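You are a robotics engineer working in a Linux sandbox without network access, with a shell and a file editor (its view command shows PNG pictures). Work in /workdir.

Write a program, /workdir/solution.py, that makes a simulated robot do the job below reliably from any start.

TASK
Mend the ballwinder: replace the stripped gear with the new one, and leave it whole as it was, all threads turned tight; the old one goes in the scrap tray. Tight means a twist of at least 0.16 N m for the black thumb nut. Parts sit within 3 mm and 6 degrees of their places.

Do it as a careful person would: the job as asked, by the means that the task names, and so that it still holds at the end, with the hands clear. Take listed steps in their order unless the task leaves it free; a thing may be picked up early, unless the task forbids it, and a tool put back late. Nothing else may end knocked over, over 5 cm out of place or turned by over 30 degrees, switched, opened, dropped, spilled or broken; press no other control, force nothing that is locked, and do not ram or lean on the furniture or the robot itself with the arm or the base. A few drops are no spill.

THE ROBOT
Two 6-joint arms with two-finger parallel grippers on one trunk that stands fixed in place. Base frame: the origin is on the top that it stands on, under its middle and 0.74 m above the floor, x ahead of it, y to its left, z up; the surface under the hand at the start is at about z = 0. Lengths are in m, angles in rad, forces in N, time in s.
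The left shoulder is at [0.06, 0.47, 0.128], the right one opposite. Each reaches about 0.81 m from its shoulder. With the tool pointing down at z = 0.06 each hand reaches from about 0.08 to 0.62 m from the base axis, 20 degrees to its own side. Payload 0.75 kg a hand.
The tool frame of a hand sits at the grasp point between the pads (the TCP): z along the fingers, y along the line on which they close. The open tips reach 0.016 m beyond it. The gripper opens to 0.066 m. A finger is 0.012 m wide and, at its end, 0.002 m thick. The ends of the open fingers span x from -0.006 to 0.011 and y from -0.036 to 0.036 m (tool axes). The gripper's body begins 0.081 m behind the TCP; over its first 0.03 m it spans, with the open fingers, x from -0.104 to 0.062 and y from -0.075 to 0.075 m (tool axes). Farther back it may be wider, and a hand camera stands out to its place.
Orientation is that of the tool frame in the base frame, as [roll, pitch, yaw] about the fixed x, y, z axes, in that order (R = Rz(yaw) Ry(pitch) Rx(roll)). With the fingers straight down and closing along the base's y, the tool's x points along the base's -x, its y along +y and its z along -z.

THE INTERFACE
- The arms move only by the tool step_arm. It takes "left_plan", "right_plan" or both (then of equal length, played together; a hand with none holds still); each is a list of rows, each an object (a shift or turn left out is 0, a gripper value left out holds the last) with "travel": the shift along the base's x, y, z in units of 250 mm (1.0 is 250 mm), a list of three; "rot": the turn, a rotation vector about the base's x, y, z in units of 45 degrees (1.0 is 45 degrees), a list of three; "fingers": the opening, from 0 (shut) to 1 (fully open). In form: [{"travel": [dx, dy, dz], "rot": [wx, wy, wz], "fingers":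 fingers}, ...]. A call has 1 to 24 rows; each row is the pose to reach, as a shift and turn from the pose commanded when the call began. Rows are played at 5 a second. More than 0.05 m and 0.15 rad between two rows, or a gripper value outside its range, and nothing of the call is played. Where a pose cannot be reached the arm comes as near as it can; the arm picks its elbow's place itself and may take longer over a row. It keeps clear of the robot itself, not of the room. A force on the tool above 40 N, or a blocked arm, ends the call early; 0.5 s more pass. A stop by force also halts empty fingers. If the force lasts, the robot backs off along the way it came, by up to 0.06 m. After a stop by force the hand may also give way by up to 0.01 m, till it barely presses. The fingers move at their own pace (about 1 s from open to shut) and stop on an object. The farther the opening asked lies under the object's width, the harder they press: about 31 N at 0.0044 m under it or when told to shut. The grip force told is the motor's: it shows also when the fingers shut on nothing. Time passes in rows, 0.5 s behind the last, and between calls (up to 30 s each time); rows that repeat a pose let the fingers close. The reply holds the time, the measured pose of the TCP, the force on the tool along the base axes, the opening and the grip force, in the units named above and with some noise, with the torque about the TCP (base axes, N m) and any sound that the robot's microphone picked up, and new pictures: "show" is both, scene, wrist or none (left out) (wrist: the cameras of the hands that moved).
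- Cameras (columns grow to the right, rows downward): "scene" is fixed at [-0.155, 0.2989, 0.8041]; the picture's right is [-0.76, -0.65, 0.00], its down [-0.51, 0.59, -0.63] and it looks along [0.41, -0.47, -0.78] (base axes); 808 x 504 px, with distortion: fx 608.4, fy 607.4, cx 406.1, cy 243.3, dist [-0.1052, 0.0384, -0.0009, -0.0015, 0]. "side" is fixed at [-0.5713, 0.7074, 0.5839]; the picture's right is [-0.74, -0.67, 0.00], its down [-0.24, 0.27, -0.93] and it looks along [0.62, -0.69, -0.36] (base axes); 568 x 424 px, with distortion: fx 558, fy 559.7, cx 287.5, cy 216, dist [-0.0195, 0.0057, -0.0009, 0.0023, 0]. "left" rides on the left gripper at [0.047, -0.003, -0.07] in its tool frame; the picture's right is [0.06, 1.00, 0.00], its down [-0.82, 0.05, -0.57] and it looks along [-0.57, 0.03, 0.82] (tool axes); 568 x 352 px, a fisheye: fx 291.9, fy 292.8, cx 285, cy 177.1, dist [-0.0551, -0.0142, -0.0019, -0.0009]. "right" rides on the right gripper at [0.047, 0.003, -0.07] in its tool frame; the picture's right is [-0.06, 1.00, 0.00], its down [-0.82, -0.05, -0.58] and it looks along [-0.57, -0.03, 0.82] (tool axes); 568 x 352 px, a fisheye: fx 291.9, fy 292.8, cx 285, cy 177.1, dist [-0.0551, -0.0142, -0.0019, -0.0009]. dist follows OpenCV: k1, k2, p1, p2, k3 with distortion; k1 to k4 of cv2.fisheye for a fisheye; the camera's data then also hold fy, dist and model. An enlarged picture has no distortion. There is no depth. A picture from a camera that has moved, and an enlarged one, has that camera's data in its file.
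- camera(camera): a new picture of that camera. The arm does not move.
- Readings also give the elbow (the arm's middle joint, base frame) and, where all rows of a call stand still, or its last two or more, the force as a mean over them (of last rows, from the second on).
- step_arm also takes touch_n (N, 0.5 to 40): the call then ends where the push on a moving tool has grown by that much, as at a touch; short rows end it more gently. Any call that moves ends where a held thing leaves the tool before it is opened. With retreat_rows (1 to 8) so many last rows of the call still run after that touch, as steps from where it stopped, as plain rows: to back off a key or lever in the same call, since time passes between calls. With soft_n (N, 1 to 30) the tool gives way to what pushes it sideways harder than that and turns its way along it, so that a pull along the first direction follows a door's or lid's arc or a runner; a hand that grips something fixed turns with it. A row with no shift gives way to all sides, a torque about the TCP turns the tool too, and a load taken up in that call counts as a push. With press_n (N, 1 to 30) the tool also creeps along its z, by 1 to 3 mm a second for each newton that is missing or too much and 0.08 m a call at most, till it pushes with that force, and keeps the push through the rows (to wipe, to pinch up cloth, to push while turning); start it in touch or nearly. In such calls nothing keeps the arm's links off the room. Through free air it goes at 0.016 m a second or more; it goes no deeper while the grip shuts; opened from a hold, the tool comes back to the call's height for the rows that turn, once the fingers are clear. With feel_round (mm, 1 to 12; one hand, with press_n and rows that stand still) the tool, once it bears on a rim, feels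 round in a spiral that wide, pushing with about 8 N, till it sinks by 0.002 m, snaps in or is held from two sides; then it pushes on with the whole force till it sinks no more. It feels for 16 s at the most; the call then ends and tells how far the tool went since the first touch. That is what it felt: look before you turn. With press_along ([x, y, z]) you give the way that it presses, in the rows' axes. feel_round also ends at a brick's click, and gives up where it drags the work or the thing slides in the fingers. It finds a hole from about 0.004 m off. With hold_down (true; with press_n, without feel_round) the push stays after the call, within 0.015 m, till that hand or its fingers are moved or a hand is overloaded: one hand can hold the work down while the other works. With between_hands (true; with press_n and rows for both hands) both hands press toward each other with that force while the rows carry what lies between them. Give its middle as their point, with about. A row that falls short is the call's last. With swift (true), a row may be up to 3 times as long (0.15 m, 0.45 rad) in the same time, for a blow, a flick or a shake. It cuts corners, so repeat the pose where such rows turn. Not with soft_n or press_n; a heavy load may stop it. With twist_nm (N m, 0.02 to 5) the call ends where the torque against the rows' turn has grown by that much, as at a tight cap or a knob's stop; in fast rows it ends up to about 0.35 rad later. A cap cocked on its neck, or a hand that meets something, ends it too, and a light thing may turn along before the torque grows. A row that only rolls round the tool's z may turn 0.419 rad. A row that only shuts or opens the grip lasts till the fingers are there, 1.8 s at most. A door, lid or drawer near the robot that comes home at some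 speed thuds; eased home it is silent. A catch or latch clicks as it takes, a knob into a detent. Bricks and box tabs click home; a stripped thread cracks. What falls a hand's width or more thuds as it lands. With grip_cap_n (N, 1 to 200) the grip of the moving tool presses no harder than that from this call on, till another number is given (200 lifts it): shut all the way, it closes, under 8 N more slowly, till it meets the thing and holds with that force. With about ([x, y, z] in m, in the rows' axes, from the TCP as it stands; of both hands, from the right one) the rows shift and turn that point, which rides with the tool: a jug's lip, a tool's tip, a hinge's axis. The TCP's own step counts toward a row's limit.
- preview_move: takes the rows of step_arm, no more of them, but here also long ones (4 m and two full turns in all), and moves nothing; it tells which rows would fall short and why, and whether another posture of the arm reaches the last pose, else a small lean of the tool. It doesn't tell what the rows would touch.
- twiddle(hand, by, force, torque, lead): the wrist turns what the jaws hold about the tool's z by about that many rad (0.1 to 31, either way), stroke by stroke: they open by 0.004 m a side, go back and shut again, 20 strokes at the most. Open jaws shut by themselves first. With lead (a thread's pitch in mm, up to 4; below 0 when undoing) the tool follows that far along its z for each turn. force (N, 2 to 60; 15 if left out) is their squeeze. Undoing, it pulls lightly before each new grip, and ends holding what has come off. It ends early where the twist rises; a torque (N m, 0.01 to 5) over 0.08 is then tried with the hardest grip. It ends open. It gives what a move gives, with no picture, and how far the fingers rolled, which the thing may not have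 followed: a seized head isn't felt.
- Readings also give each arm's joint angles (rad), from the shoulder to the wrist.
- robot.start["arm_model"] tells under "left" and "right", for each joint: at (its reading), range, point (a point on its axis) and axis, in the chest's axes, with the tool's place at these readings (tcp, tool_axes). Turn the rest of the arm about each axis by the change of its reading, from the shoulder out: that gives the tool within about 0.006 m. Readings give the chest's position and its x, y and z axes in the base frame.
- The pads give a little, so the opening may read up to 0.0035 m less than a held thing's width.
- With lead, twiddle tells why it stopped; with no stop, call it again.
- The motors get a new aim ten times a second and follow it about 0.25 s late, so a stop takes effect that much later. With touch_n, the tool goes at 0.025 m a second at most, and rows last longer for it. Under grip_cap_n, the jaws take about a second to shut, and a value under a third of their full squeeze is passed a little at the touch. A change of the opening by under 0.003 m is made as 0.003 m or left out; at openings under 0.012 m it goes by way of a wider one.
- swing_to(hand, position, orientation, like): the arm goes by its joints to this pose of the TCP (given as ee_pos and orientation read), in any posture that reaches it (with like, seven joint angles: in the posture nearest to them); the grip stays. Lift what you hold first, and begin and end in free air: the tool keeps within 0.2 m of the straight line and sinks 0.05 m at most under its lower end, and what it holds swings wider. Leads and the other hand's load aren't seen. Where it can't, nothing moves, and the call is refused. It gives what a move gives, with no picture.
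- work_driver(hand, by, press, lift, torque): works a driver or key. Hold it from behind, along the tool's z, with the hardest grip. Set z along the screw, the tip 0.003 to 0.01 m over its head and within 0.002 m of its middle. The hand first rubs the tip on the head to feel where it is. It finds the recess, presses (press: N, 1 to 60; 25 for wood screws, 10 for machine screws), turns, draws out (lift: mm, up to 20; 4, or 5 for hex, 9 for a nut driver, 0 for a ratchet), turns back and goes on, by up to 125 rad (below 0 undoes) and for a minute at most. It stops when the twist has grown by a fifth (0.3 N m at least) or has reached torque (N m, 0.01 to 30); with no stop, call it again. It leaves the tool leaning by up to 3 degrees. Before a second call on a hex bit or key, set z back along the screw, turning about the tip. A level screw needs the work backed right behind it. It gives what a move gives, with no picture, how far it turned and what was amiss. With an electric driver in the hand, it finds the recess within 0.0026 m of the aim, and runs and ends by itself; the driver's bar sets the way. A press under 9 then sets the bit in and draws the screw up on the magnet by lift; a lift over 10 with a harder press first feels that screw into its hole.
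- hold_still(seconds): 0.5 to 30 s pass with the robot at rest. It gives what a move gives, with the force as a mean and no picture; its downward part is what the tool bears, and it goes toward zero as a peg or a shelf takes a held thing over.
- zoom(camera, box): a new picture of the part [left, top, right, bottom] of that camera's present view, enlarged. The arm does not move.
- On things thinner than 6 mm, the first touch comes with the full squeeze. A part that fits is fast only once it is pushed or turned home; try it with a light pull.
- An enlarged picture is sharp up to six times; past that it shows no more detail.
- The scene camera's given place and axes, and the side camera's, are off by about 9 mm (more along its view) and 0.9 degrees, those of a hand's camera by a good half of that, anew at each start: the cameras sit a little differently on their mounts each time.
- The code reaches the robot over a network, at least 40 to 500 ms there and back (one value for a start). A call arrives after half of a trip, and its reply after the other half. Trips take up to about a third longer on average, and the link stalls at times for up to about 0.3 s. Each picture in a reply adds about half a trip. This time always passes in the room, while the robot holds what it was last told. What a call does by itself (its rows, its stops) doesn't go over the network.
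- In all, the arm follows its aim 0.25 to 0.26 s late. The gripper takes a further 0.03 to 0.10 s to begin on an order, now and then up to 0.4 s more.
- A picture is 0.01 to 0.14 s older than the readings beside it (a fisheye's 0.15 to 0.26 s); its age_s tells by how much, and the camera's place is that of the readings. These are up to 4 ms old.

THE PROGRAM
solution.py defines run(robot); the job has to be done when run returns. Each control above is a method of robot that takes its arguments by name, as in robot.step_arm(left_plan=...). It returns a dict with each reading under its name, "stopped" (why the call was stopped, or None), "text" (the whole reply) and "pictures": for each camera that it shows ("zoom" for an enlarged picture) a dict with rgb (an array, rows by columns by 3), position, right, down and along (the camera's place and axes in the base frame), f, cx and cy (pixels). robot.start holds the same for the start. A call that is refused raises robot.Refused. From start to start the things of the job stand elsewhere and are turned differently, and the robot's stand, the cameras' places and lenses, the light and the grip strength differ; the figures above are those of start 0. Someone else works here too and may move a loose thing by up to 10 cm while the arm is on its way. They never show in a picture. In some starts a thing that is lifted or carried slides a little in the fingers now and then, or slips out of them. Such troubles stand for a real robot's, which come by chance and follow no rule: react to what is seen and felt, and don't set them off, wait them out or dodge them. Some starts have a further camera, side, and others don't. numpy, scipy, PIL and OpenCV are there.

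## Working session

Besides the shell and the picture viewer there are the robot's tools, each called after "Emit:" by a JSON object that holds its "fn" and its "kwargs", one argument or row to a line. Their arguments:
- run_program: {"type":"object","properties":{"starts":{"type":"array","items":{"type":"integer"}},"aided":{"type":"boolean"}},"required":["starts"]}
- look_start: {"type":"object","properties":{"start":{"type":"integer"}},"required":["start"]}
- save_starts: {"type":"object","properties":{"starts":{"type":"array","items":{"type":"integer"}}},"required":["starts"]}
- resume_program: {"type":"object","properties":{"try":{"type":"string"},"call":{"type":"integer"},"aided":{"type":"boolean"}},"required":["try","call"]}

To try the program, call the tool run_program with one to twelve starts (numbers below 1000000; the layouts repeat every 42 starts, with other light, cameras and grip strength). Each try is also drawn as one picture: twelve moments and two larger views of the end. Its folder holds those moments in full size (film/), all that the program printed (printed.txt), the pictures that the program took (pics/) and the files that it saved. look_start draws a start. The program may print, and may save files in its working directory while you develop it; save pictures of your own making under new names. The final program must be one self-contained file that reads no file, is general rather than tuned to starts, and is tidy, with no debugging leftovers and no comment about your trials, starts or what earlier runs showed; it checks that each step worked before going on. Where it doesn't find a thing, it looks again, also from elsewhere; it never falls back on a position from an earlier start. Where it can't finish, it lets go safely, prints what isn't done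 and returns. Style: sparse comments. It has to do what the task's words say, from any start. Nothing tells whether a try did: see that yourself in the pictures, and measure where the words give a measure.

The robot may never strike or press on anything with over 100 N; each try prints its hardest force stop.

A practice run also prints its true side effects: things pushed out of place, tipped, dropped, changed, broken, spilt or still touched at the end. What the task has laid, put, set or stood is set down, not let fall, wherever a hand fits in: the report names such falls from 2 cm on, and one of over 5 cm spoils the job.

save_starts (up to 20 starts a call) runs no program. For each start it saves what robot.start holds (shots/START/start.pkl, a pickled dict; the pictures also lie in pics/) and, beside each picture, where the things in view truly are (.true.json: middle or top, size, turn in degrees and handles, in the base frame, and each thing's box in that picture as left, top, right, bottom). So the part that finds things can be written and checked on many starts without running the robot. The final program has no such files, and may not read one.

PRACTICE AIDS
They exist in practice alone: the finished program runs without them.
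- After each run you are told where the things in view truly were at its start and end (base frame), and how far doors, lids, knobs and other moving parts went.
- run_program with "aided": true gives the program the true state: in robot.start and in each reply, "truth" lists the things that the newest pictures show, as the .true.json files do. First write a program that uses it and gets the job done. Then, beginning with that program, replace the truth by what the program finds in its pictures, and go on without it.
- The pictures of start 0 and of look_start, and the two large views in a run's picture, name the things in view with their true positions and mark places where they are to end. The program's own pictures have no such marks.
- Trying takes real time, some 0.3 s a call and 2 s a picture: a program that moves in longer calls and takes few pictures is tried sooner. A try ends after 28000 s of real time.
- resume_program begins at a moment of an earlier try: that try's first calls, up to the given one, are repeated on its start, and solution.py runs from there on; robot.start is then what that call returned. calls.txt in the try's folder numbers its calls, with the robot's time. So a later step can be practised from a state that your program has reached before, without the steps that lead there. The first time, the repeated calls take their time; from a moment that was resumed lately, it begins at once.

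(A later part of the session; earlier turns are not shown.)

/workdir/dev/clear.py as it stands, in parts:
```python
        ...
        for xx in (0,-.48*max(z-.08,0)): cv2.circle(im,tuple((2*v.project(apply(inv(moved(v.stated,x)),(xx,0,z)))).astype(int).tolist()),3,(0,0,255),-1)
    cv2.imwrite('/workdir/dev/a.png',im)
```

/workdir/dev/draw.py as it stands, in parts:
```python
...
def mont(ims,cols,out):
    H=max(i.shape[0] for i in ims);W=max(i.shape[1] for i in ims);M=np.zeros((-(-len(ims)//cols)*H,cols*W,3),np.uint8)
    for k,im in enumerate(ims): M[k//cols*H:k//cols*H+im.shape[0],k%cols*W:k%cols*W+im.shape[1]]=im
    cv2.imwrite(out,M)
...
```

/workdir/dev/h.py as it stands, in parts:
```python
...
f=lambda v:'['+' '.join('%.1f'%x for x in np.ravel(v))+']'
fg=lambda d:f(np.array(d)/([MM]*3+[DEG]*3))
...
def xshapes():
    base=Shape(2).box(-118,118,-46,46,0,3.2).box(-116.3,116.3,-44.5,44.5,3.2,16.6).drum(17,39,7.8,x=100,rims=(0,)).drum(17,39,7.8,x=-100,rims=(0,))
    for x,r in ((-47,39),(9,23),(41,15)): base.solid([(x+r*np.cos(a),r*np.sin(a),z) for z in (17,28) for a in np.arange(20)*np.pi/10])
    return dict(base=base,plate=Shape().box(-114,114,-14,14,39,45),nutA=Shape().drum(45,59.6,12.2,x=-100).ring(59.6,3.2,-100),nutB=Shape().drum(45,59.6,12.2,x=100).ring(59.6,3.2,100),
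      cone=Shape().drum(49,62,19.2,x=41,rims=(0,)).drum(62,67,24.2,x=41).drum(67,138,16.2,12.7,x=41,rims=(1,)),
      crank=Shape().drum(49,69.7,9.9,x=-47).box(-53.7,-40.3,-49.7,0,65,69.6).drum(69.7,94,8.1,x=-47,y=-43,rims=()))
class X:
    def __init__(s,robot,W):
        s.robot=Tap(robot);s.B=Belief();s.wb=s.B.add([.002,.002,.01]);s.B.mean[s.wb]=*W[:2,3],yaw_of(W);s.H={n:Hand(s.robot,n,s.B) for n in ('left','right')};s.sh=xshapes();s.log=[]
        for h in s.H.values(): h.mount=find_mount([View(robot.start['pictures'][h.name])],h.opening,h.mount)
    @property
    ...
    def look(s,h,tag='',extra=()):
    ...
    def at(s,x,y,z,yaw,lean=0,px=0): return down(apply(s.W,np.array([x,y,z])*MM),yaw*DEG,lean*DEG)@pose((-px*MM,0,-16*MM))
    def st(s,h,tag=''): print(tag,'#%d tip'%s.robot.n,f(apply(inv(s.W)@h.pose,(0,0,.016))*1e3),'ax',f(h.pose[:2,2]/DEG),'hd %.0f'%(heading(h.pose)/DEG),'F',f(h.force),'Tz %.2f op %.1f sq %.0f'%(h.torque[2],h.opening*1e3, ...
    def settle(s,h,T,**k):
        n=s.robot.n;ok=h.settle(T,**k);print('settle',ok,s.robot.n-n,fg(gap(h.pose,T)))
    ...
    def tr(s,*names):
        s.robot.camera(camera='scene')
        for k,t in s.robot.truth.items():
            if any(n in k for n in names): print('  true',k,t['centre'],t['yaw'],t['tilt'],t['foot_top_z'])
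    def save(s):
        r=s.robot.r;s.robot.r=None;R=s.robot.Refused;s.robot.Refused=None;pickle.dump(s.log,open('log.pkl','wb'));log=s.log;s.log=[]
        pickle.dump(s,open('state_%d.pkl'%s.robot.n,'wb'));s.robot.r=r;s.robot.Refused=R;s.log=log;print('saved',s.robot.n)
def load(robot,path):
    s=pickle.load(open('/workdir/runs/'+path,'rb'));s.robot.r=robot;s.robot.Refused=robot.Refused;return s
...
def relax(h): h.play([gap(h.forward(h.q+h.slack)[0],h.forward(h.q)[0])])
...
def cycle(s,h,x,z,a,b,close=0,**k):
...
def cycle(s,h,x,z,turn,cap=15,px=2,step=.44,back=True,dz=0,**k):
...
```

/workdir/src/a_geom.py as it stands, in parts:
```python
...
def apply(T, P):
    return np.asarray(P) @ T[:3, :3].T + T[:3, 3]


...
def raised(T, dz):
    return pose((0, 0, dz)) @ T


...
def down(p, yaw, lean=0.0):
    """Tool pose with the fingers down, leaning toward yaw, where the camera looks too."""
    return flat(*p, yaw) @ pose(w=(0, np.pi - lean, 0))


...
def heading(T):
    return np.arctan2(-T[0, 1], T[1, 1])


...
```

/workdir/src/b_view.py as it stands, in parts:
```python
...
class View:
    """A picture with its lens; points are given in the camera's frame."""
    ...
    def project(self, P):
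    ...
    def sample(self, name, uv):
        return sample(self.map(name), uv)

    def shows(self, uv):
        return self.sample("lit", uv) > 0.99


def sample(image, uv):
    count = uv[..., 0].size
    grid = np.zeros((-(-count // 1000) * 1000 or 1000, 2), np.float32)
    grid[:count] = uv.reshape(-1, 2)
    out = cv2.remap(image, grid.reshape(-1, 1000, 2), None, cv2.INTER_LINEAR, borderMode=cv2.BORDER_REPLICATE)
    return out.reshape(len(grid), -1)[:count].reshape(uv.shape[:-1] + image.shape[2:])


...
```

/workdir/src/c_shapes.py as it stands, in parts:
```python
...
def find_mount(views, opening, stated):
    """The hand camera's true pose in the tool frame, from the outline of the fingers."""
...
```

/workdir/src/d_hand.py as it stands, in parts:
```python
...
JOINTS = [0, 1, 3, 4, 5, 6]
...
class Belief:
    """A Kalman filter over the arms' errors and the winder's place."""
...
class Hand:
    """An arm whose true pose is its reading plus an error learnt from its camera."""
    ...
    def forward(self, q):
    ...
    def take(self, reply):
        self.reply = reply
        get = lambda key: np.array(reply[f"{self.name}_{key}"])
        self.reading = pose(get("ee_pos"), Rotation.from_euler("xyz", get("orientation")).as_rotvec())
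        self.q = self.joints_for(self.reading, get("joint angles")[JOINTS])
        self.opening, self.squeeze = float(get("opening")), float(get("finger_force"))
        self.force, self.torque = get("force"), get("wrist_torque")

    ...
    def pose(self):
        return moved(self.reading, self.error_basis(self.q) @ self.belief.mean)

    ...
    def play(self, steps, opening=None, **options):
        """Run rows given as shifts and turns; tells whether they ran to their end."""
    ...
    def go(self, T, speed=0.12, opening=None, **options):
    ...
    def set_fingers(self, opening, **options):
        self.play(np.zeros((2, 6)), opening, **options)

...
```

```bash
cd /workdir && python3 -c "
import sys; sys.path.insert(0,'/workdir/dev')
from h import *
s=pickle.load(open('runs/015_start0/state_136.pkl','rb'));R=s.H['right']
D=pickle.load(open('runs/017_start0/D.pkl','rb'));c=0
for d,rd,q,T,cam,el in D:
    c=c+d;print(f(c[:2]*1e3),'rd',fg(gap(D[0][1],rd)),'fk',fg(gap(R.forward(D[0][2][JOINTS])[0],R.forward(q[JOINTS])[0]))[:15],'vis',fg(gap(D[0][3],T)),((q-D[0][2])[JOINTS]*1e3).round().astype(int))
"
```

```text
[0.0 0.0] rd [0.0 0.0 0.0 0.0 0.0 0.0] fk [0.0 0.0 0.0 0. vis [0.0 0.0 0.0 0.0 0.0 0.0] [0 0 0 0 0 0]
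[0.5 0.0] rd [0.3 0.0 -1.0 -0.2 0.0 -0.0] fk [-0.0 -0.1 -0.9 vis [-0.0 -0.1 -0.9 -0.1 0.0 0.0] [ 0  2  0  0  0 -2]
[1.0 0.0] rd [0.3 0.0 -1.0 -0.2 0.0 -0.0] fk [-0.0 -0.1 -0.9 vis [-0.0 -0.1 -0.9 -0.1 0.0 0.0] [ 0  2  0  0  0 -2]
[1.5 0.0] rd [1.0 -0.5 -1.4 -0.2 0.1 0.0] fk [0.8 -0.3 -1.7  vis [0.8 -0.4 -1.6 -0.2 -0.0 0.0] [-2  4  0  0  0 -4]
[2.0 0.0] rd [1.0 -0.5 -1.7 -0.3 0.1 0.0] fk [0.8 -0.3 -1.7  vis [0.8 -0.4 -1.9 -0.2 -0.0 0.1] [-2  4  0  0  0 -4]
[2.5 0.0] rd [1.8 -0.8 -3.0 -0.4 0.1 0.0] fk [1.6 -0.6 -3.0  vis [1.5 -0.6 -3.1 -0.4 -0.0 0.0] [-4  7  0  0  0 -6]
[3.0 0.0] rd [1.8 -0.8 -3.0 -0.4 0.1 0.0] fk [1.6 -0.6 -3.0  vis [1.5 -0.6 -3.1 -0.4 0.0 0.0] [-4  7  0  0  0 -6]
[3.5 0.0] rd [1.9 -0.8 -3.0 -0.4 0.1 0.0] fk [1.6 -0.6 -3.0  vis [1.6 -0.7 -3.1 -0.4 0.0 0.1] [-4  7  0  0  0 -7]
[4.0 0.0] rd [2.9 -1.2 -3.0 -0.4 0.1 0.0] fk [2.9 -0.8 -3.0  vis [2.6 -0.8 -3.0 -0.4 -0.0 0.1] [-7  7  0  0  0 -9]
[3.5 0.0] rd [2.9 -1.2 -3.0 -0.4 0.1 0.0] fk [2.9 -0.8 -3.0  vis [2.6 -0.8 -3.1 -0.4 -0.0 0.1] [-7  7  0  0  0 -9]
[3.0 0.0] rd [2.9 -1.2 -3.0 -0.4 0.1 0.0] fk [2.9 -0.8 -3.0  vis [2.6 -0.8 -3.1 -0.4 -0.0 0.1] [-7  7  0  0  0 -9]
[2.5 0.0] rd [2.9 -1.2 -3.0 -0.4 0.1 0.0] fk [2.9 -0.8 -3.0  vis [2.6 -0.8 -3.0 -0.4 -0.0 0.1] [-7  7  0  0  0 -9]
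[2.0 0.0] rd [2.9 -1.2 -3.0 -0.4 0.1 0.0] fk [2.9 -0.8 -3.0  vis [2.6 -0.8 -3.1 -0.4 -0.0 0.1] [-7  7  0  0  0 -9]
[1.5 0.0] rd [2.9 -1.2 -3.0 -0.4 0.1 0.0] fk [2.9 -0.8 -3.0  vis [2.6 -0.8 -3.0 -0.4 -0.0 0.1] [-7  7  0  0  0 -9]
[1.0 0.0] rd [2.9 -1.2 -3.0 -0.4 0.1 0.0] fk [2.9 -0.8 -3.0  vis [2.6 -0.8 -3.0 -0.4 -0.0 0.0] [-7  7  0  0  0 -9]
[0.5 0.0] rd [2.1 -0.9 -2.7 -0.4 0.1 0.0] fk [2.5 -0.7 -3.0  vis [2.0 -0.7 -3.1 -0.4 -0.0 0.0] [-6  7  0  0  0 -6]
[0.0 0.0] rd [2.1 -0.9 -2.7 -0.4 0.1 0.0] fk [2.5 -0.7 -3.0  vis [2.0 -0.7 -3.1 -0.4 -0.0 0.0] [-6  7  0  0  0 -6]
[-0.5 0.0] rd [1.6 -0.5 -2.9 -0.4 0.1 0.0] fk [1.6 -0.6 -3.0  vis [1.3 -0.5 -3.0 -0.4 -0.0 -0.0] [-4  7  0  0  0 -6]
[-1.0 0.0] rd [0.8 -0.6 -2.8 -0.4 0.1 0.0] fk [0.8 -0.4 -3.0  vis [0.6 -0.5 -3.0 -0.4 0.0 0.0] [-2  7  0  0  0 -4]
[-1.0 0.5] rd [0.8 -0.9 -2.7 -0.5 0.1 0.0] fk [0.7 -0.8 -3.0  vis [0.6 -0.8 -2.9 -0.5 0.1 -0.0] [-2  7  0  0  2 -2]
[-1.0 1.0] rd [0.8 -0.9 -2.7 -0.5 0.1 0.0] fk [0.7 -0.8 -3.0  vis [0.6 -0.7 -2.9 -0.5 0.1 -0.0] [-2  7  0  0  2 -2]
[-1.0 1.5] rd [0.8 -0.9 -2.7 -0.5 0.1 0.0] fk [0.7 -0.8 -3.0  vis [0.6 -0.7 -2.9 -0.5 0.1 0.0] [-2  7  0  0  2 -2]
[-1.0 2.0] rd [0.7 0.5 -1.8 -0.4 0.1 0.0] fk [0.9 0.1 -2.2 - vis [0.6 0.5 -1.9 -0.4 0.0 -0.0] [-2  9 -6  0  6 -2]
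[-1.0 2.5] rd [0.7 0.5 -1.8 -0.4 0.1 0.0] fk [0.9 0.1 -2.2 - vis [0.6 0.5 -1.9 -0.4 0.1 -0.0] [-2  9 -6  0  6 -2]
[-1.0 3.0] rd [0.7 0.2 -2.9 -0.6 0.1 0.0] fk [0.9 0.0 -3.1 - vis [0.6 0.5 -3.1 -0.5 0.1 -0.0] [-2 11 -6  0  6 -2]
[-1.0 3.5] rd [0.7 1.3 -2.9 -0.5 0.1 0.0] fk [0.2 1.0 -3.1 - vis [0.6 1.4 -3.0 -0.4 0.0 -0.0] [ 0 13 -9  0  6 -2]
[-1.0 4.0] rd [0.7 1.3 -2.9 -0.5 0.1 0.0] fk [0.2 1.0 -3.1 - vis [0.5 1.4 -3.0 -0.4 0.0 -0.0] [ 0 13 -9  0  6 -2]
[-1.0 3.5] rd [0.7 1.3 -2.9 -0.5 0.1 0.0] fk [0.2 1.0 -3.1 - vis [0.5 1.4 -3.0 -0.4 0.0 -0.0] [ 0 13 -9  0  6 -2]
[-1.0 3.0] rd [0.7 1.5 -2.9 -0.4 0.1 0.0] fk [0.2 1.4 -3.1 - vis [0.5 1.6 -3.0 -0.4 -0.0 -0.0] [ 0 13 -9  0  4 -2]
[-1.0 2.5] rd [0.7 1.5 -2.9 -0.4 0.1 0.0] fk [0.2 1.4 -3.1 - vis [0.5 1.6 -3.0 -0.3 -0.0 -0.0] [ 0 13 -9  0  4 -2]
[-1.0 2.0] rd [0.7 1.5 -2.9 -0.4 0.1 0.0] fk [0.2 1.4 -3.1 - vis [0.5 1.6 -3.0 -0.3 -0.0 -0.0] [ 0 13 -9  0  4 -2]
[-1.0 1.5] rd [0.7 1.5 -2.9 -0.4 0.1 0.0] fk [0.2 1.4 -3.1 - vis [0.5 1.6 -3.0 -0.4 -0.0 -0.0] [ 0 13 -9  0  4 -2]
[-1.0 1.0] rd [0.6 1.2 -3.2 -0.5 0.1 0.0] fk [0.2 1.4 -3.1 - vis [0.5 1.3 -3.3 -0.4 0.0 -0.0] [ 0 13 -9  0  4 -2]
[-1.0 0.5] rd [0.6 1.2 -3.2 -0.5 0.1 0.0] fk [0.2 1.4 -3.1 - vis [0.5 1.3 -3.3 -0.4 0.0 -0.0] [ 0 13 -9  0  4 -2]
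[-1.0 0.0] rd [0.6 -0.1 -4.5 -0.7 0.1 -0.1] fk [0.0 0.3 -4.5 - vis [0.3 -0.0 -4.8 -0.6 0.1 -0.0] [ 0 13 -4  0  2 -2]
[-1.0 -0.5] rd [0.6 -0.1 -4.5 -0.7 0.1 -0.1] fk [0.0 0.3 -4.5 - vis [0.3 -0.0 -4.8 -0.6 0.1 -0.0] [ 0 13 -4  0  2 -2]
[-1.0 -1.0] rd [0.3 -0.8 -5.2 -0.8 0.3 -0.1] fk [-0.2 -1.0 -5.6 vis [0.2 -0.7 -5.4 -0.7 0.1 -0.0] [ 0 13  0  0  2 -2]
```

```bash
cd /workdir && cat > solution.py <<'E'
import sys; sys.path.insert(0,'/workdir/dev')
from h import *
def run(robot):
    s=load(robot,'013_start0/state_109.pkl');L,R=s.H['left'],s.H['right'];s.sh.pop('nutB',None);R.held=None
    rel=lambda:R.q[5]*np.sign(R.axes[5][2])
    R.set_fingers(.036);R.go(raised(R.pose,.025));print(rel())
    for r in ((rel()+1.5)/2,1.5): R.go(s.at(100,0,75,(heading(R.pose)+r-rel())/DEG,px=2))
    s.look(R);R.settle(s.at(100,0,53,heading(R.pose)/DEG,px=2),tries=3);print(rel());s.tr('nut0')
    z=53
    for i in range(8):
        cycle(s,R,100,z,-4.3);z-=.68
        if i%2: s.tr('nut0')
    s.save()
    for k in range(4):
        s.look(R);R.settle(s.at(100,0,49,heading(R.pose)/DEG,px=2),across=.001,height=.002,tries=3);relax(R);R.set_fingers(0,grip_cap_n=15 if k<3 else 200);out=[]
        ax=-R.reading[:3,2]-.04*(R.reading[:3,3]-R.shoulder)*[1,1,0];done=0
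        for i in range(14):
            R.play([np.r_[0,0,0,-ax*.15],np.r_[0,0,0,-ax*.3]],about=(R.pose[:3,0]*2*MM).tolist(),swift=True);done+=.3;out.append('%.2f:%.2f/%.1f'%(rel(),R.torque[2],R.opening*1e3))
            if R.reply['stopped']: break
        print(*out);s.tr('nut0','base');R.set_fingers(.034);R.play([np.r_[0,0,0,ax*done*i/12] for i in range(1,13)],about=(R.pose[:3,0]*2*MM).tolist(),swift=True)
E
```

```text
(no output)
```

Emit:
{"fn": "resume_program", "kwargs": {
  "try": "013_start0",
  "call": 109,
  "aided": true
}}

```text
start 0: the program ran to its end; ended at 342 s after 159 calls; force stops 0; side effects: wool nut is still touched; picture: runs/018_start0/film.png
truly, at the start (base frame, m): large drive gear middle [0.14, 0.097, 0.035], turned -90.0 degrees; spindle pinion middle [0.14, 0.009, 0.035], turned -90.0 degrees; new gear middle [0.114, -0.157, 0.01], turned -24.0 degrees; bridge plate middle [0.14, 0.05, 0.042], turned -90.0 degrees; black thumb nut middle [0.14, 0.15, 0.052], turned -90.0 degrees; black thumb nut middle [0.14, -0.05, 0.052], turned -90.0 degrees; ballwinder crank middle [0.119, 0.097, 0.073], turned -90.0 degrees; winding cone middle [0.14, 0.009, 0.094], turned -90.0 degrees; stripped gear middle [0.14, 0.041, 0.028], turned -90.0 degrees; scrap tray top [0.249, -0.297, 0.004], turned -79.0 degrees; leaflet middle [0.445, 0.062, 0.133], turned -74.0 degrees; ballwinder base middle [0.14, 0.05, 0.029], turned -90.0 degrees; scrap tray middle [0.249, -0.297, 0.013], turned -79.0 degrees
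truly, at the end (base frame, m): large drive gear middle [0.131, 0.073, 0.035], turned -100.0 degrees; spindle pinion middle [0.117, -0.014, 0.035], turned -101.0 degrees; new gear middle [0.114, -0.157, 0.01], turned -24.0 degrees; bridge plate middle [0.124, 0.026, 0.042], turned -100.0 degrees; black thumb nut middle [0.14, 0.125, 0.052], turned -100.0 degrees; black thumb nut middle [0.107, -0.072, 0.052], turned -78.0 degrees; ballwinder crank middle [0.111, 0.076, 0.073], turned -100.0 degrees; winding cone middle [0.219, -0.147, 0.045], turned -90.0 degrees; stripped gear middle [0.122, 0.017, 0.028], turned -100.0 degrees; scrap tray top [0.249, -0.297, 0.004], turned -79.0 degrees; ballwinder base middle [0.124, 0.026, 0.029], turned -100.0 degrees; scrap tray middle [0.249, -0.297, 0.013], turned -79.0 degrees; leaflet middle [0.445, 0.062, 0.133], turned -74.0 degrees
.7 -2.7 51.1] ax [-0.1 -0.9] hd 165 F [1.5 5.7 -0.3] Tz 0.01 op 32.6 sq 0
look 150  [0.3 0.2 -0.1 -0.0 0.0 0.0] [-0.4 -0.3 -0.3] ['0.71']
cycle 9/6s #154 tip [99.9 -1.1 50.5] ax [0.2 0.2] hd 165 F [1.0 3.2 -0.7] Tz 0.07 op 32.6 sq 0
  true black thumb nut0 [0.135, -0.051, 0.055] -101.0 0 [0.048, 0.063]
look 158  [0.4 0.3 0.6 0.0 -0.2 0.0] [-0.5 -0.2 -0.3] ['0.66']
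cycle 10/6s #161 tip [102.2 -2.8 48.5] ax [-0.2 0.1] hd 165 F [0.7 0.5 1.3] Tz 0.02 op 33.0 sq 0
look 164  [0.2 0.5 -0.4 0.0 0.1 0.1] [-0.2 -0.4 -0.2] ['0.74']
cycle 8/6s #169 tip [98.4 -2.5 47.2] ax [0.4 -0.2] hd 165 F [0.8 4.5 -2.0] Tz 0.01 op 32.8 sq 0
  true black thumb nut0 [0.134, -0.052, 0.054] 124.0 0 [0.046, 0.061]
saved 170
look 173  [0.1 0.1 0.1 -0.0 0.1 0.0] [-0.1 -0.1 -0.0] ['0.73']
1.18:0.04/24.2 0.88:0.01/24.2 0.59:0.02/24.2 0.29:0.01/24.2 -0.02:-0.06/24.2 -0.32:-0.01/24.2 -0.61:0.05/24.0 -0.91:0.02/23.1 -1.20:0.11/22.9 -1.50:0.04/22.9 -1.80:0.04/22.7 -2.11:0.00/22.7 -2.40:0.02/22.7 -2.71:0.02/22.7
  true black thumb nut0 [0.133, -0.053, 0.053] -102.0 0 [0.046, 0.061]
  true ballwinder base [0.137, 0.047, 0.029] -92.0 0 [0.0, 0.057]
look 198  [0.2 0.4 0.5 -0.1 -0.1 0.0] [-0.3 -0.5 -0.3] ['0.66']
1.20:0.05/24.2 0.89:0.04/24.2 0.60:0.04/24.2 0.30:0.08/24.2 0.00:0.04/24.2 -0.31:-0.02/24.2 -0.60:0.02/24.2 -0.90:0.02/24.2 -1.19:0.09/24.2 -1.50:0.03/24.2 -1.80:0.09/24.2 -2.09:0.11/24.2 -2.39:0.11/24.2 -2.71:-0.01/24.2
  true black thumb nut0 [0.133, -0.053, 0.053] 20.0 0 [0.045, 0.06]
  true ballwinder base [0.137, 0.047, 0.029] -92.0 0 [0.0, 0.057]
look 221  [-0.1 0.1 -0.2 -0.1 0.0 0.0] [0.2 -0.1 -0.0] ['0.72']
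   #240 step_arm: stopped in row 2 (right hand): the held thing left the tool; the commanded pose is now the measured one
1.20:0.07/23.8 0.91:0.11/24.2 0.62:0.18/24.2 0.31:0.06/24.2 0.02:0.19/22.7 -0.27:0.29/22.7 -0.56:0.26/23.1 -0.88:0.24/24.0 -1.18:0.09/23.5 -1.48:0.21/22.4 -1.79:0.17/19.1 -2.07:0.39/17.4 -2.38:0.34/12.5 -2.71:0.03/0.0
  true black thumb nut0 [0.133, -0.044, 0.052] -71.0 0 [0.045, 0.06]
  true ballwinder base [0.137, 0.056, 0.029] -92.0 0 [0.0, 0.057]
look 246  [0.0 0.0 -0.0 0.1 0.2 0.0] [-13.4 -16.3 -8.0] ['0.08', '0.21']
1.18:0.00/0.0 0.88:0.01/0.0 0.58:0.03/0.0 0.28:0.05/0.0 -0.02:-0.01/0.0 -0.32:0.00/0.0 -0.62:-0.03/0.0 -0.92:0.01/0.0 -1.21:0.00/0.0 -1.50:0.05/0.0 -1.81:0.01/0.0 -2.10:0.04/0.0 -2.40:-0.02/0.0 -2.70:0.03/0.0
  true black thumb nut0 [0.106, -0.069, 0.052] -78.0 0 [0.045, 0.06]
  true ballwinder base [0.124, 0.03, 0.029] -100.0 0 [0.0, 0.057]
```

```bash
cd /workdir && cat > solution.py <<'E'
import sys; sys.path.insert(0,'/workdir/dev')
from h import *
def run(robot):
    s=load(robot,'018_start0/state_170.pkl');L,R=s.H['left'],s.H['right'];s.sh['nutB']=xshapes()['nutB']
    rel=lambda:R.q[5]*np.sign(R.axes[5][2])
    def back():
        R.set_fingers(.034);ax=-R.reading[:3,2]-.04*(R.reading[:3,3]-R.shoulder)*[1,1,0];t=1.5-rel();n=int(abs(t)/.44)+1
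        R.play([np.r_[0,0,0,ax*t*i/n] for i in range(1,n+1)],about=(R.pose[:3,0]*2*MM).tolist(),swift=True)
    for i in range(4):
        cycle(s,R,100,48,-4.3,back=False,twist_nm=.12,cap=12);print(rel());st=R.reply['stopped'];s.tr('nut0','base');back()
        if st: break
    s.save()
    for tq in (.2,.3,.45,.7):
        s.look(R);R.settle(s.at(100,0,48,heading(R.pose)/DEG,px=2),across=.001,height=.002,tries=4);relax(R)
        t=time.time();r=s.robot.twiddle(hand='right',by=1.5,force=15,torque=tq,lead=1);R.take(r);s.st(R,'tw %.0fs'%(time.time()-t));s.tr('nut0');R.set_fingers(.034)
E
```

```text
(no output)
```

Emit:
{"fn": "resume_program", "kwargs": {
  "try": "018_start0",
  "call": 170,
  "aided": true
}}

```text
start 0: the program ran to its end; ended at 356 s after 56 calls; force stops 0; side effects: none; picture: runs/019_start0/film.png
truly, at the start (base frame, m): large drive gear middle [0.14, 0.097, 0.035], turned -90.0 degrees; spindle pinion middle [0.14, 0.009, 0.035], turned -90.0 degrees; new gear middle [0.114, -0.157, 0.01], turned -24.0 degrees; bridge plate middle [0.14, 0.05, 0.042], turned -90.0 degrees; black thumb nut middle [0.14, 0.15, 0.052], turned -90.0 degrees; black thumb nut middle [0.14, -0.05, 0.052], turned -90.0 degrees; ballwinder crank middle [0.119, 0.097, 0.073], turned -90.0 degrees; winding cone middle [0.14, 0.009, 0.094], turned -90.0 degrees; stripped gear middle [0.14, 0.041, 0.028], turned -90.0 degrees; scrap tray top [0.249, -0.297, 0.004], turned -79.0 degrees; leaflet middle [0.445, 0.062, 0.133], turned -74.0 degrees; ballwinder base middle [0.14, 0.05, 0.029], turned -90.0 degrees; scrap tray middle [0.249, -0.297, 0.013], turned -79.0 degrees
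truly, at the end (base frame, m): large drive gear middle [0.138, 0.095, 0.035], turned -92.0 degrees; spindle pinion middle [0.135, 0.007, 0.035], turned -94.0 degrees; new gear middle [0.114, -0.157, 0.01], turned -24.0 degrees; bridge plate middle [0.137, 0.048, 0.042], turned -92.0 degrees; black thumb nut middle [0.14, 0.148, 0.052], turned -92.0 degrees; black thumb nut middle [0.134, -0.052, 0.052], turned -37.0 degrees; ballwinder crank middle [0.118, 0.096, 0.073], turned -92.0 degrees; winding cone middle [0.219, -0.147, 0.045], turned -90.0 degrees; stripped gear middle [0.137, 0.039, 0.028], turned -92.0 degrees; scrap tray top [0.249, -0.297, 0.004], turned -79.0 degrees; ballwinder base middle [0.137, 0.048, 0.029], turned -92.0 degrees; scrap tray middle [0.249, -0.297, 0.013], turned -79.0 degrees; leaflet middle [0.445, 0.062, 0.133], turned -74.0 degrees
look 173  [0.1 0.2 -0.2 0.3 0.0 0.0] [-0.2 -0.1 -0.0] ['0.54', '0.47']
cycle 7/3s #177 tip [101.4 -0.2 49.0] ax [-1.2 -0.8] hd -80 F [1.0 3.7 4.3] Tz 0.07 op 24.2 sq 11
-2.7896010303567547
  true black thumb nut0 [0.134, -0.052, 0.053] -118.0 0 [0.046, 0.061]
  true ballwinder base [0.137, 0.048, 0.029] -92.0 0 [0.0, 0.057]
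look 183  [-0.0 0.1 -0.0 0.2 -0.0 0.0] [0.0 -0.1 -0.0] ['0.62', '0.57']
   #186 step_arm: stopped in row 9 (right hand): the torque grew by the amount asked; the commanded pose is now the measured one
cycle 13/4s #186 tip [100.0 -0.6 46.1] ax [-0.9 -0.4] hd 2 F [-0.1 -2.6 0.9] Tz -0.06 op 22.7 sq 11
-1.3565929723965549
  true black thumb nut0 [0.134, -0.052, 0.053] 68.0 0 [0.045, 0.06]
  true ballwinder base [0.137, 0.048, 0.029] -92.0 0 [0.0, 0.057]
saved 189
look 192  [-0.0 -0.0 -0.1 0.1 0.0 0.0] [0.0 0.0 -0.0] ['0.60', '0.53']
   #196 twiddle: fingers rolled: 1.501 / strokes: 2
tw 14s #196 tip [101.1 -1.4 45.8] ax [-0.1 -1.0] hd 81 F [0.6 0.1 1.0] Tz 0.00 op 38.3 sq 0
  true black thumb nut0 [0.134, -0.052, 0.052] -16.0 0 [0.045, 0.06]
look 201  [0.6 0.3 -0.3 0.1 0.6 0.1] [-0.3 -0.0 -0.1] ['0.72']
   #207 twiddle: fingers rolled: 1.501 / strokes: 2
tw 17s #207 tip [100.6 -3.1 46.5] ax [-0.8 -0.1] hd -5 F [0.2 -0.6 -1.6] Tz -0.01 op 37.8 sq 0
  true black thumb nut0 [0.134, -0.052, 0.052] -24.0 0 [0.045, 0.06]
look 212  [0.7 0.2 -0.9 -0.1 0.0 0.0] [-0.4 -0.1 -0.1] ['0.72']
   #215 twiddle: fingers rolled: 1.501 / strokes: 2
tw 23s #215 tip [98.2 -2.0 49.5] ax [0.5 0.0] hd -29 F [-0.9 -5.2 -0.1] Tz 0.01 op 36.3 sq 0
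  true black thumb nut0 [0.134, -0.052, 0.052] -26.0 0 [0.045, 0.06]
look 220  [0.2 -0.1 -0.5 0.0 -0.2 -0.0] [-0.1 0.0 -0.0] ['0.72']
   #224 twiddle: fingers rolled: 1.239 / strokes: 4 / stopped: it turns too hard, or the strokes slip, at about 0.55 N m
tw 64s #224 tip [98.6 3.4 46.8] ax [0.0 -0.7] hd -21 F [-0.1 0.0 -1.1] Tz 0.04 op 58.3 sq 0
  true black thumb nut0 [0.134, -0.052, 0.052] -37.0 0 [0.045, 0.06]
```

```bash
cd /workdir && head -c 1800 runs/019_start0/printed.txt
```

```text
look 173  [0.1 0.2 -0.2 0.3 0.0 0.0] [-0.2 -0.1 -0.0] ['0.54', '0.47']
cycle 7/3s #177 tip [101.4 -0.2 49.0] ax [-1.2 -0.8] hd -80 F [1.0 3.7 4.3] Tz 0.07 op 24.2 sq 11
-2.7896010303567547
  true black thumb nut0 [0.134, -0.052, 0.053] -118.0 0 [0.046, 0.061]
  true ballwinder base [0.137, 0.048, 0.029] -92.0 0 [0.0, 0.057]
look 183  [-0.0 0.1 -0.0 0.2 -0.0 0.0] [0.0 -0.1 -0.0] ['0.62', '0.57']
   #186 step_arm: stopped in row 9 (right hand): the torque grew by the amount asked; the commanded pose is now the measured one
cycle 13/4s #186 tip [100.0 -0.6 46.1] ax [-0.9 -0.4] hd 2 F [-0.1 -2.6 0.9] Tz -0.06 op 22.7 sq 11
-1.3565929723965549
  true black thumb nut0 [0.134, -0.052, 0.053] 68.0 0 [0.045, 0.06]
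  true ballwinder base [0.137, 0.048, 0.029] -92.0 0 [0.0, 0.057]
saved 189
look 192  [-0.0 -0.0 -0.1 0.1 0.0 0.0] [0.0 0.0 -0.0] ['0.60', '0.53']
   #196 twiddle: fingers rolled: 1.501 / strokes: 2
tw 14s #196 tip [101.1 -1.4 45.8] ax [-0.1 -1.0] hd 81 F [0.6 0.1 1.0] Tz 0.00 op 38.3 sq 0
  true black thumb nut0 [0.134, -0.052, 0.052] -16.0 0 [0.045, 0.06]
look 201  [0.6 0.3 -0.3 0.1 0.6 0.1] [-0.3 -0.0 -0.1] ['0.72']
   #207 twiddle: fingers rolled: 1.501 / strokes: 2
tw 17s #207 tip [100.6 -3.1 46.5] ax [-0.8 -0.1] hd -5 F [0.2 -0.6 -1.6] Tz -0.01 op 37.8 sq 0
  true black thumb nut0 [0.134, -0.052, 0.052] -24.0 0 [0.045, 0.06]
look 212  [0.7 0.2 -0.9 -0.1 0.0 0.0] [-0.4 -0.1 -0.1] ['0.72']
   #215 twiddle: fingers rolled: 1.501 / strokes: 2
tw 23s #215 tip [98.2 -2.0 49.5] ax [0.5 0.0] hd -29 F [-0.9 -5.2 -0.1] Tz 0.01 op 36.3 sq 0
  true black thumb nut0 [0.134, -0.052, 0.052] -26.0 0 [0.045, 0.06]
look 220  [0.2 -0.1 -0.5 0.0 -0.2 -0.0] [-0.1 0.0 -0.0] ['0.72']
   #224 twiddle: fingers rolled: 1.239 / strokes: 4 / stopped: it turns too hard, or the strokes slip, 
```

```bash
cd /workdir && grep -c heard runs/018_start0/printed.txt; cat > solution.py <<'E'
import sys; sys.path.insert(0,'/workdir/dev')
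from h import *
def run(robot):
    s=load(robot,'019_start0/state_189.pkl');L,R=s.H['left'],s.H['right']
    rel=lambda:R.q[5]*np.sign(R.axes[5][2])
    def turn(t,**k):
        ax=-R.reading[:3,2]-.04*(R.reading[:3,3]-R.shoulder)*[1,1,0];n=int(abs(t)/.14)+1
        R.play([np.r_[0,0,0,ax*t*i/n] for i in range(1,n+1)],about=(R.pose[:3,0]*3*MM).tolist(),**k)
    for k in range(5):
        s.look(R);R.settle(s.at(100,0,49,heading(R.pose)/DEG,px=3),across=.0008,height=.0015,tries=6);relax(R);R.set_fingers(0,grip_cap_n=200);s.st(R,'shut');out=[];r0=rel()
        if k==0: turn(-.7)
        for i in range(7):
            turn(-.139);T=[R.torque[2]]
            for j in range(3): R.take(s.robot.hold_still(seconds=.5));T.append(R.torque[2])
            s.robot.camera(camera='scene');out.append('%.0f/%.0f:%.2f'%((rel()-r0)/DEG,s.robot.truth['black thumb nut0']['yaw'],np.mean(T)))
        print(*out,np.round(T,2));R.set_fingers(.034);turn(r0-rel())
    print(R.reply['text'])
E
```

```text
0
```

Emit:
{"fn": "resume_program", "kwargs": {
  "try": "019_start0",
  "call": 189,
  "aided": true
}}

```text
start 0: the program ran to its end; ended at 453 s after 224 calls; force stops 0; side effects: none; picture: runs/020_start0/film.png
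truly, at the start (base frame, m): large drive gear middle [0.14, 0.097, 0.035], turned -90.0 degrees; spindle pinion middle [0.14, 0.009, 0.035], turned -90.0 degrees; new gear middle [0.114, -0.157, 0.01], turned -24.0 degrees; bridge plate middle [0.14, 0.05, 0.042], turned -90.0 degrees; black thumb nut middle [0.14, 0.15, 0.052], turned -90.0 degrees; black thumb nut middle [0.14, -0.05, 0.052], turned -90.0 degrees; ballwinder crank middle [0.119, 0.097, 0.073], turned -90.0 degrees; winding cone middle [0.14, 0.009, 0.094], turned -90.0 degrees; stripped gear middle [0.14, 0.041, 0.028], turned -90.0 degrees; scrap tray top [0.249, -0.297, 0.004], turned -79.0 degrees; leaflet middle [0.445, 0.062, 0.133], turned -74.0 degrees; ballwinder base middle [0.14, 0.05, 0.029], turned -90.0 degrees; scrap tray middle [0.249, -0.297, 0.013], turned -79.0 degrees
truly, at the end (base frame, m): large drive gear middle [0.137, 0.092, 0.035], turned -93.0 degrees; spindle pinion middle [0.133, 0.005, 0.035], turned -95.0 degrees; new gear middle [0.114, -0.157, 0.01], turned -24.0 degrees; bridge plate middle [0.135, 0.046, 0.042], turned -93.0 degrees; black thumb nut middle [0.14, 0.145, 0.052], turned -93.0 degrees; black thumb nut middle [0.13, -0.054, 0.052], turned -57.0 degrees; ballwinder crank middle [0.117, 0.094, 0.073], turned -93.0 degrees; winding cone middle [0.219, -0.147, 0.045], turned -90.0 degrees; stripped gear middle [0.135, 0.036, 0.028], turned -93.0 degrees; ballwinder base middle [0.135, 0.046, 0.029], turned -93.0 degrees; scrap tray middle [0.249, -0.297, 0.013], turned -79.0 degrees; leaflet middle [0.445, 0.062, 0.133], turned -74.0 degrees
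look 192  [0.1 -0.1 -0.0 0.2 0.0 -0.0] [-0.1 0.1 -0.0] ['0.57', '0.53']
shut #200 tip [99.3 -4.7 46.8] ax [0.4 -0.2] hd 166 F [1.6 3.6 0.1] Tz 0.07 op 23.5 sq 31
-47/19:0.02 -56/11:0.01 -63/3:0.05 -71/-5:0.08 -79/-13:0.15 -86/-21:0.17 -94/-28:0.31 [0.35 0.34 0.3  0.25]
look 241  [0.6 1.0 -0.5 0.1 0.2 0.2] [-0.8 -1.2 -0.5] ['0.61', '0.56']
shut #245 tip [99.4 -3.4 48.2] ax [-0.1 0.1] hd 166 F [1.0 1.0 -0.4] Tz 0.01 op 23.1 sq 31
-6/-34:0.40 -14/-36:0.34 -22/-37:0.30 -31/-37:0.18 -39/-37:0.07 -46/-38:0.33 -53/-43:0.49 [0.58 0.52 0.49 0.39]
look 285  [0.2 0.0 0.2 0.1 0.0 -0.0] [-0.3 -0.0 -0.0] ['0.66']
shut #289 tip [99.2 -3.6 48.8] ax [-0.4 0.2] hd 165 F [1.0 0.3 2.2] Tz -0.04 op 22.7 sq 32
-6/-43:0.34 -13/-47:0.48 -22/-48:0.42 -30/-48:0.29 -39/-49:0.18 -47/-49:0.08 -55/-49:0.12 [0.22 0.12 0.09 0.06]
look 329  [0.1 0.1 -0.4 0.0 0.1 0.1] [-0.0 -0.1 -0.2] ['0.67']
shut #331 tip [99.7 -2.8 48.6] ax [-0.4 -0.2] hd 165 F [0.6 -0.4 -0.4] Tz -0.02 op 23.3 sq 31
-8/-49:0.01 -14/-50:0.43 -21/-51:0.42 -29/-52:0.35 -38/-53:0.28 -47/-53:0.17 -56/-53:-0.06 [-0.03 -0.07 -0.08 -0.07]
look 371  [-0.0 0.1 0.3 0.1 -0.0 -0.0] [0.0 -0.2 0.0] ['0.62', '0.57']
shut #376 tip [99.5 -2.8 50.0] ax [0.2 -0.0] hd 164 F [1.6 0.7 0.0] Tz 0.00 op 23.5 sq 31
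-7/-53:0.05 -14/-53:0.29 -21/-55:0.47 -29/-56:0.39 -38/-57:0.30 -46/-57:0.20 -55/-57:0.08 [0.12 0.07 0.05 0.07]
t: 453.3
left_ee_pos: [0.158, 0.2655, 0.1603]
left_orientation: [-3.077, -0.068, -3.065]
left_force: [-0.1, 1.6, -1.0]
left_wrist_torque: [-0.18, -0.04, 0.0]
left_opening: 0.04
left_finger_force: 0.2
left_joint angles: [1.044, -0.435, 0.0, 2.227, 0.093, 1.321, 1.101]
left_elbow: [0.0241, 0.5322, 0.4251]
right_ee_pos: [0.121, -0.0495, 0.0661]
right_orientation: [-3.135, 0.04, -0.32]
right_force: [0.4, 1.8, 0.2]
right_wrist_torque: [-0.13, 0.02, 0.03]
right_opening: 0.0341
right_finger_force: 0.1
right_joint angles: [1.41, 0.321, 0.0, 1.691, 0.042, 1.117, -1.431]
right_elbow: [0.084, -0.321, 0.394]
right joints allow a turn about the tool's z of: [4.363, -1.571]
chest position: [-0.0001, -0.0, 0.1278]
chest axes: [[1.0, 0.0, 0.0], [0.0, 1.0, 0.0], [0.0, 0.0, 1.0]]
```

```bash
cd /workdir && head -c 1000 runs/020_start0/printed.txt
```

```text
look 192  [0.1 -0.1 -0.0 0.2 0.0 -0.0] [-0.1 0.1 -0.0] ['0.57', '0.53']
shut #200 tip [99.3 -4.7 46.8] ax [0.4 -0.2] hd 166 F [1.6 3.6 0.1] Tz 0.07 op 23.5 sq 31
-47/19:0.02 -56/11:0.01 -63/3:0.05 -71/-5:0.08 -79/-13:0.15 -86/-21:0.17 -94/-28:0.31 [0.35 0.34 0.3  0.25]
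look 241  [0.6 1.0 -0.5 0.1 0.2 0.2] [-0.8 -1.2 -0.5] ['0.61', '0.56']
shut #245 tip [99.4 -3.4 48.2] ax [-0.1 0.1] hd 166 F [1.0 1.0 -0.4] Tz 0.01 op 23.1 sq 31
-6/-34:0.40 -14/-36:0.34 -22/-37:0.30 -31/-37:0.18 -39/-37:0.07 -46/-38:0.33 -53/-43:0.49 [0.58 0.52 0.49 0.39]
look 285  [0.2 0.0 0.2 0.1 0.0 -0.0] [-0.3 -0.0 -0.0] ['0.66']
shut #289 tip [99.2 -3.6 48.8] ax [-0.4 0.2] hd 165 F [1.0 0.3 2.2] Tz -0.04 op 22.7 sq 32
-6/-43:0.34 -13/-47:0.48 -22/-48:0.42 -30/-48:0.29 -39/-49:0.18 -47/-49:0.08 -55/-49:0.12 [0.22 0.12 0.09 0.06]
look 329  [0.1 0.1 -0.4 0.0 0.1 0.1] [-0.0 -0.1 -0.2] ['0.67']
shut #331 tip [99.7 -2.8 48.6] ax [-0.4 -0.2] hd 165 F [0.6 -0.4 -0.4] Tz -0.02 op 23.3 sq 31
-8/-49:0.01 -14/-50:0.43 -21/-51:
```

```bash
cd /workdir && cat > dev/orth.py <<'E'
import sys; sys.path.insert(0,'/workdir/dev')
from h import *
G=np.stack(np.meshgrid(np.arange(.6,-.25,-.004),np.arange(.5,-.5,-.004),indexing='ij'),-1)
ims=[]
for n in map(int,sys.argv[2:]):
    st=pickle.load(open(f'/workdir/shots/{n}/start.pkl','rb'));v=View(st['pictures'][sys.argv[1]])
    uv=v.project(apply(inv(v.stated),np.dstack([G,0*G[...,0]+.01])));im=(sample(v.rgb,uv)*v.shows(uv)[...,None]).astype(np.uint8)[...,::-1].copy()
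    cv2.putText(im,str(n),(3,14),0,.5,(0,255,255),1);ims.append(im)
mont(ims,6,'/workdir/dev/a.png')
E
python3 dev/orth.py scene 0 1 2 3 5 7 8 9 12 13 15 17 19 21 22 24 25 28 31 34 35 38 44 50 51 53 55 57 58 59
```

```text
(no output)
```

View /workdir/dev/a.png

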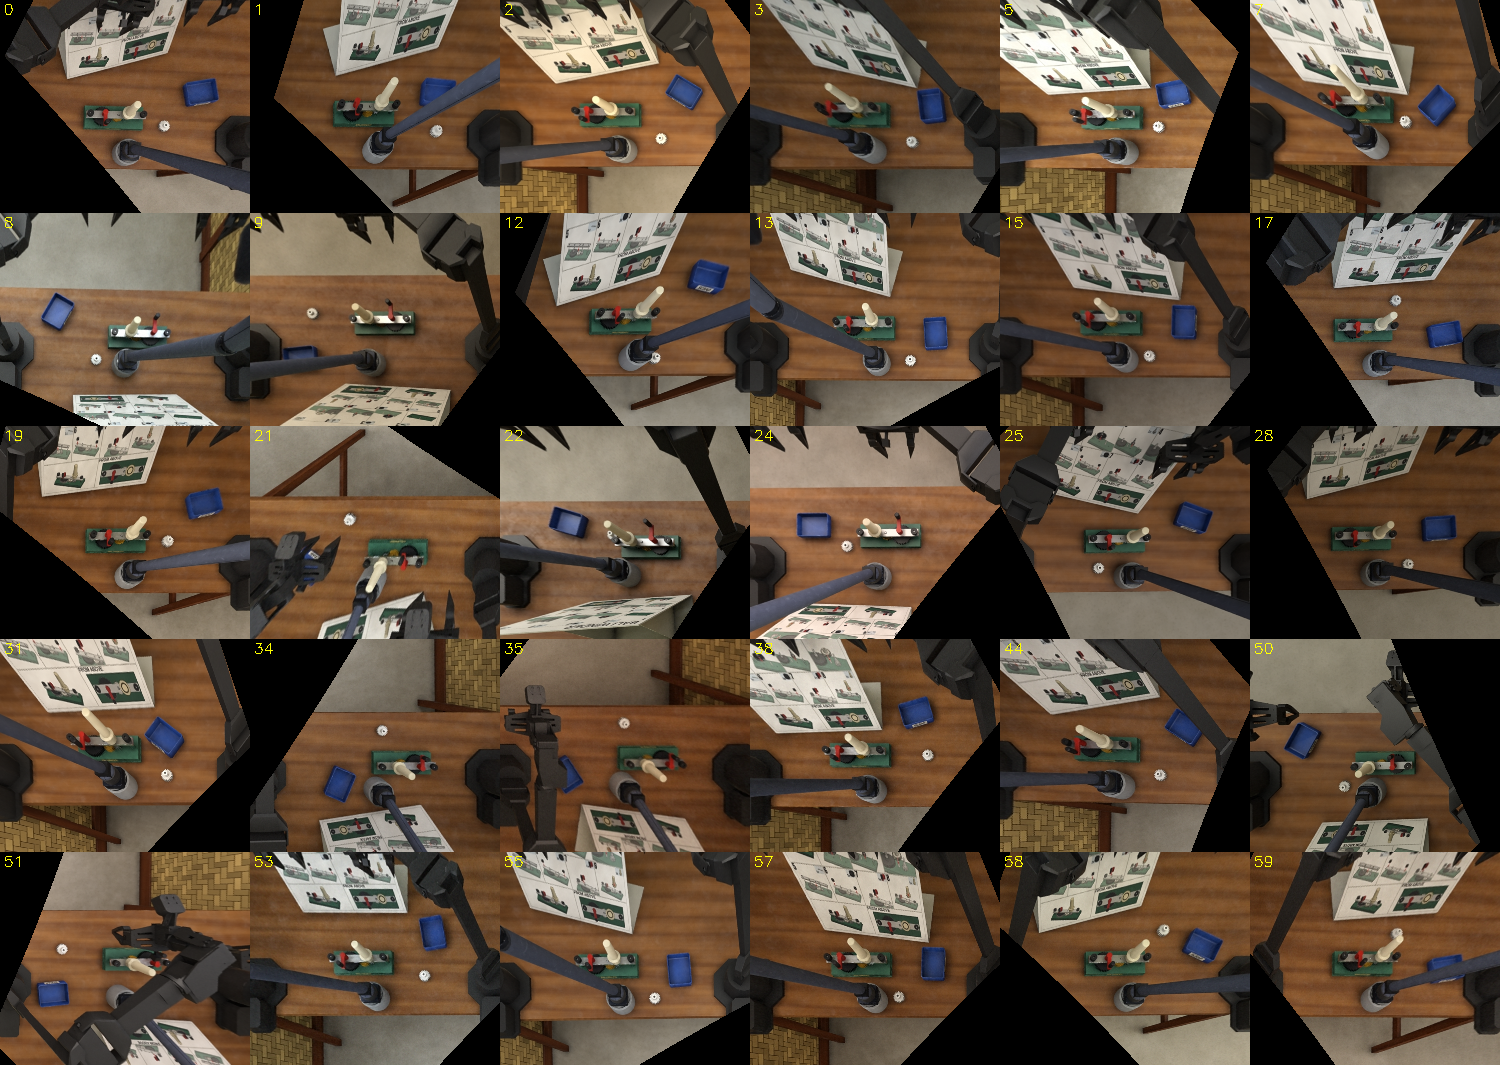

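```bash
cd /workdir && cat > solution.py <<'E'
import sys; sys.path.insert(0,'/workdir/dev')
from h import *
def run(robot):
    t=time.time();B=Belief();out={}
    for n,sg in (('left',1),('right',-1)):
        h=Hand(robot,n,B);m=find_mount([View(robot.start['pictures'][n])],h.opening,h.mount);p=np.array([.14,.29*sg,.25]);az=np.arctan2(*(p-h.shoulder)[1::-1])
        h.go(down(p,az-sg*.2,-.3));robot.hold_still(seconds=.5)
        if 'reach' in h.reply['text'] or h.reply['stopped'] or m is None: print(m is None,h.reply['text'][:200])
        out[n]=dict(pic=robot.camera(camera=n)['pictures'][n],reading=h.reading,mount=m,opening=h.opening,q=h.q)
    out['scene']=dict(pic=robot.camera(camera='scene')['pictures']['scene'])
    pickle.dump(out,open('survey.pkl','wb'));print('%.0f %.0f'%(t%1000,time.time()%1000))
E
```

```text
(no output)
```

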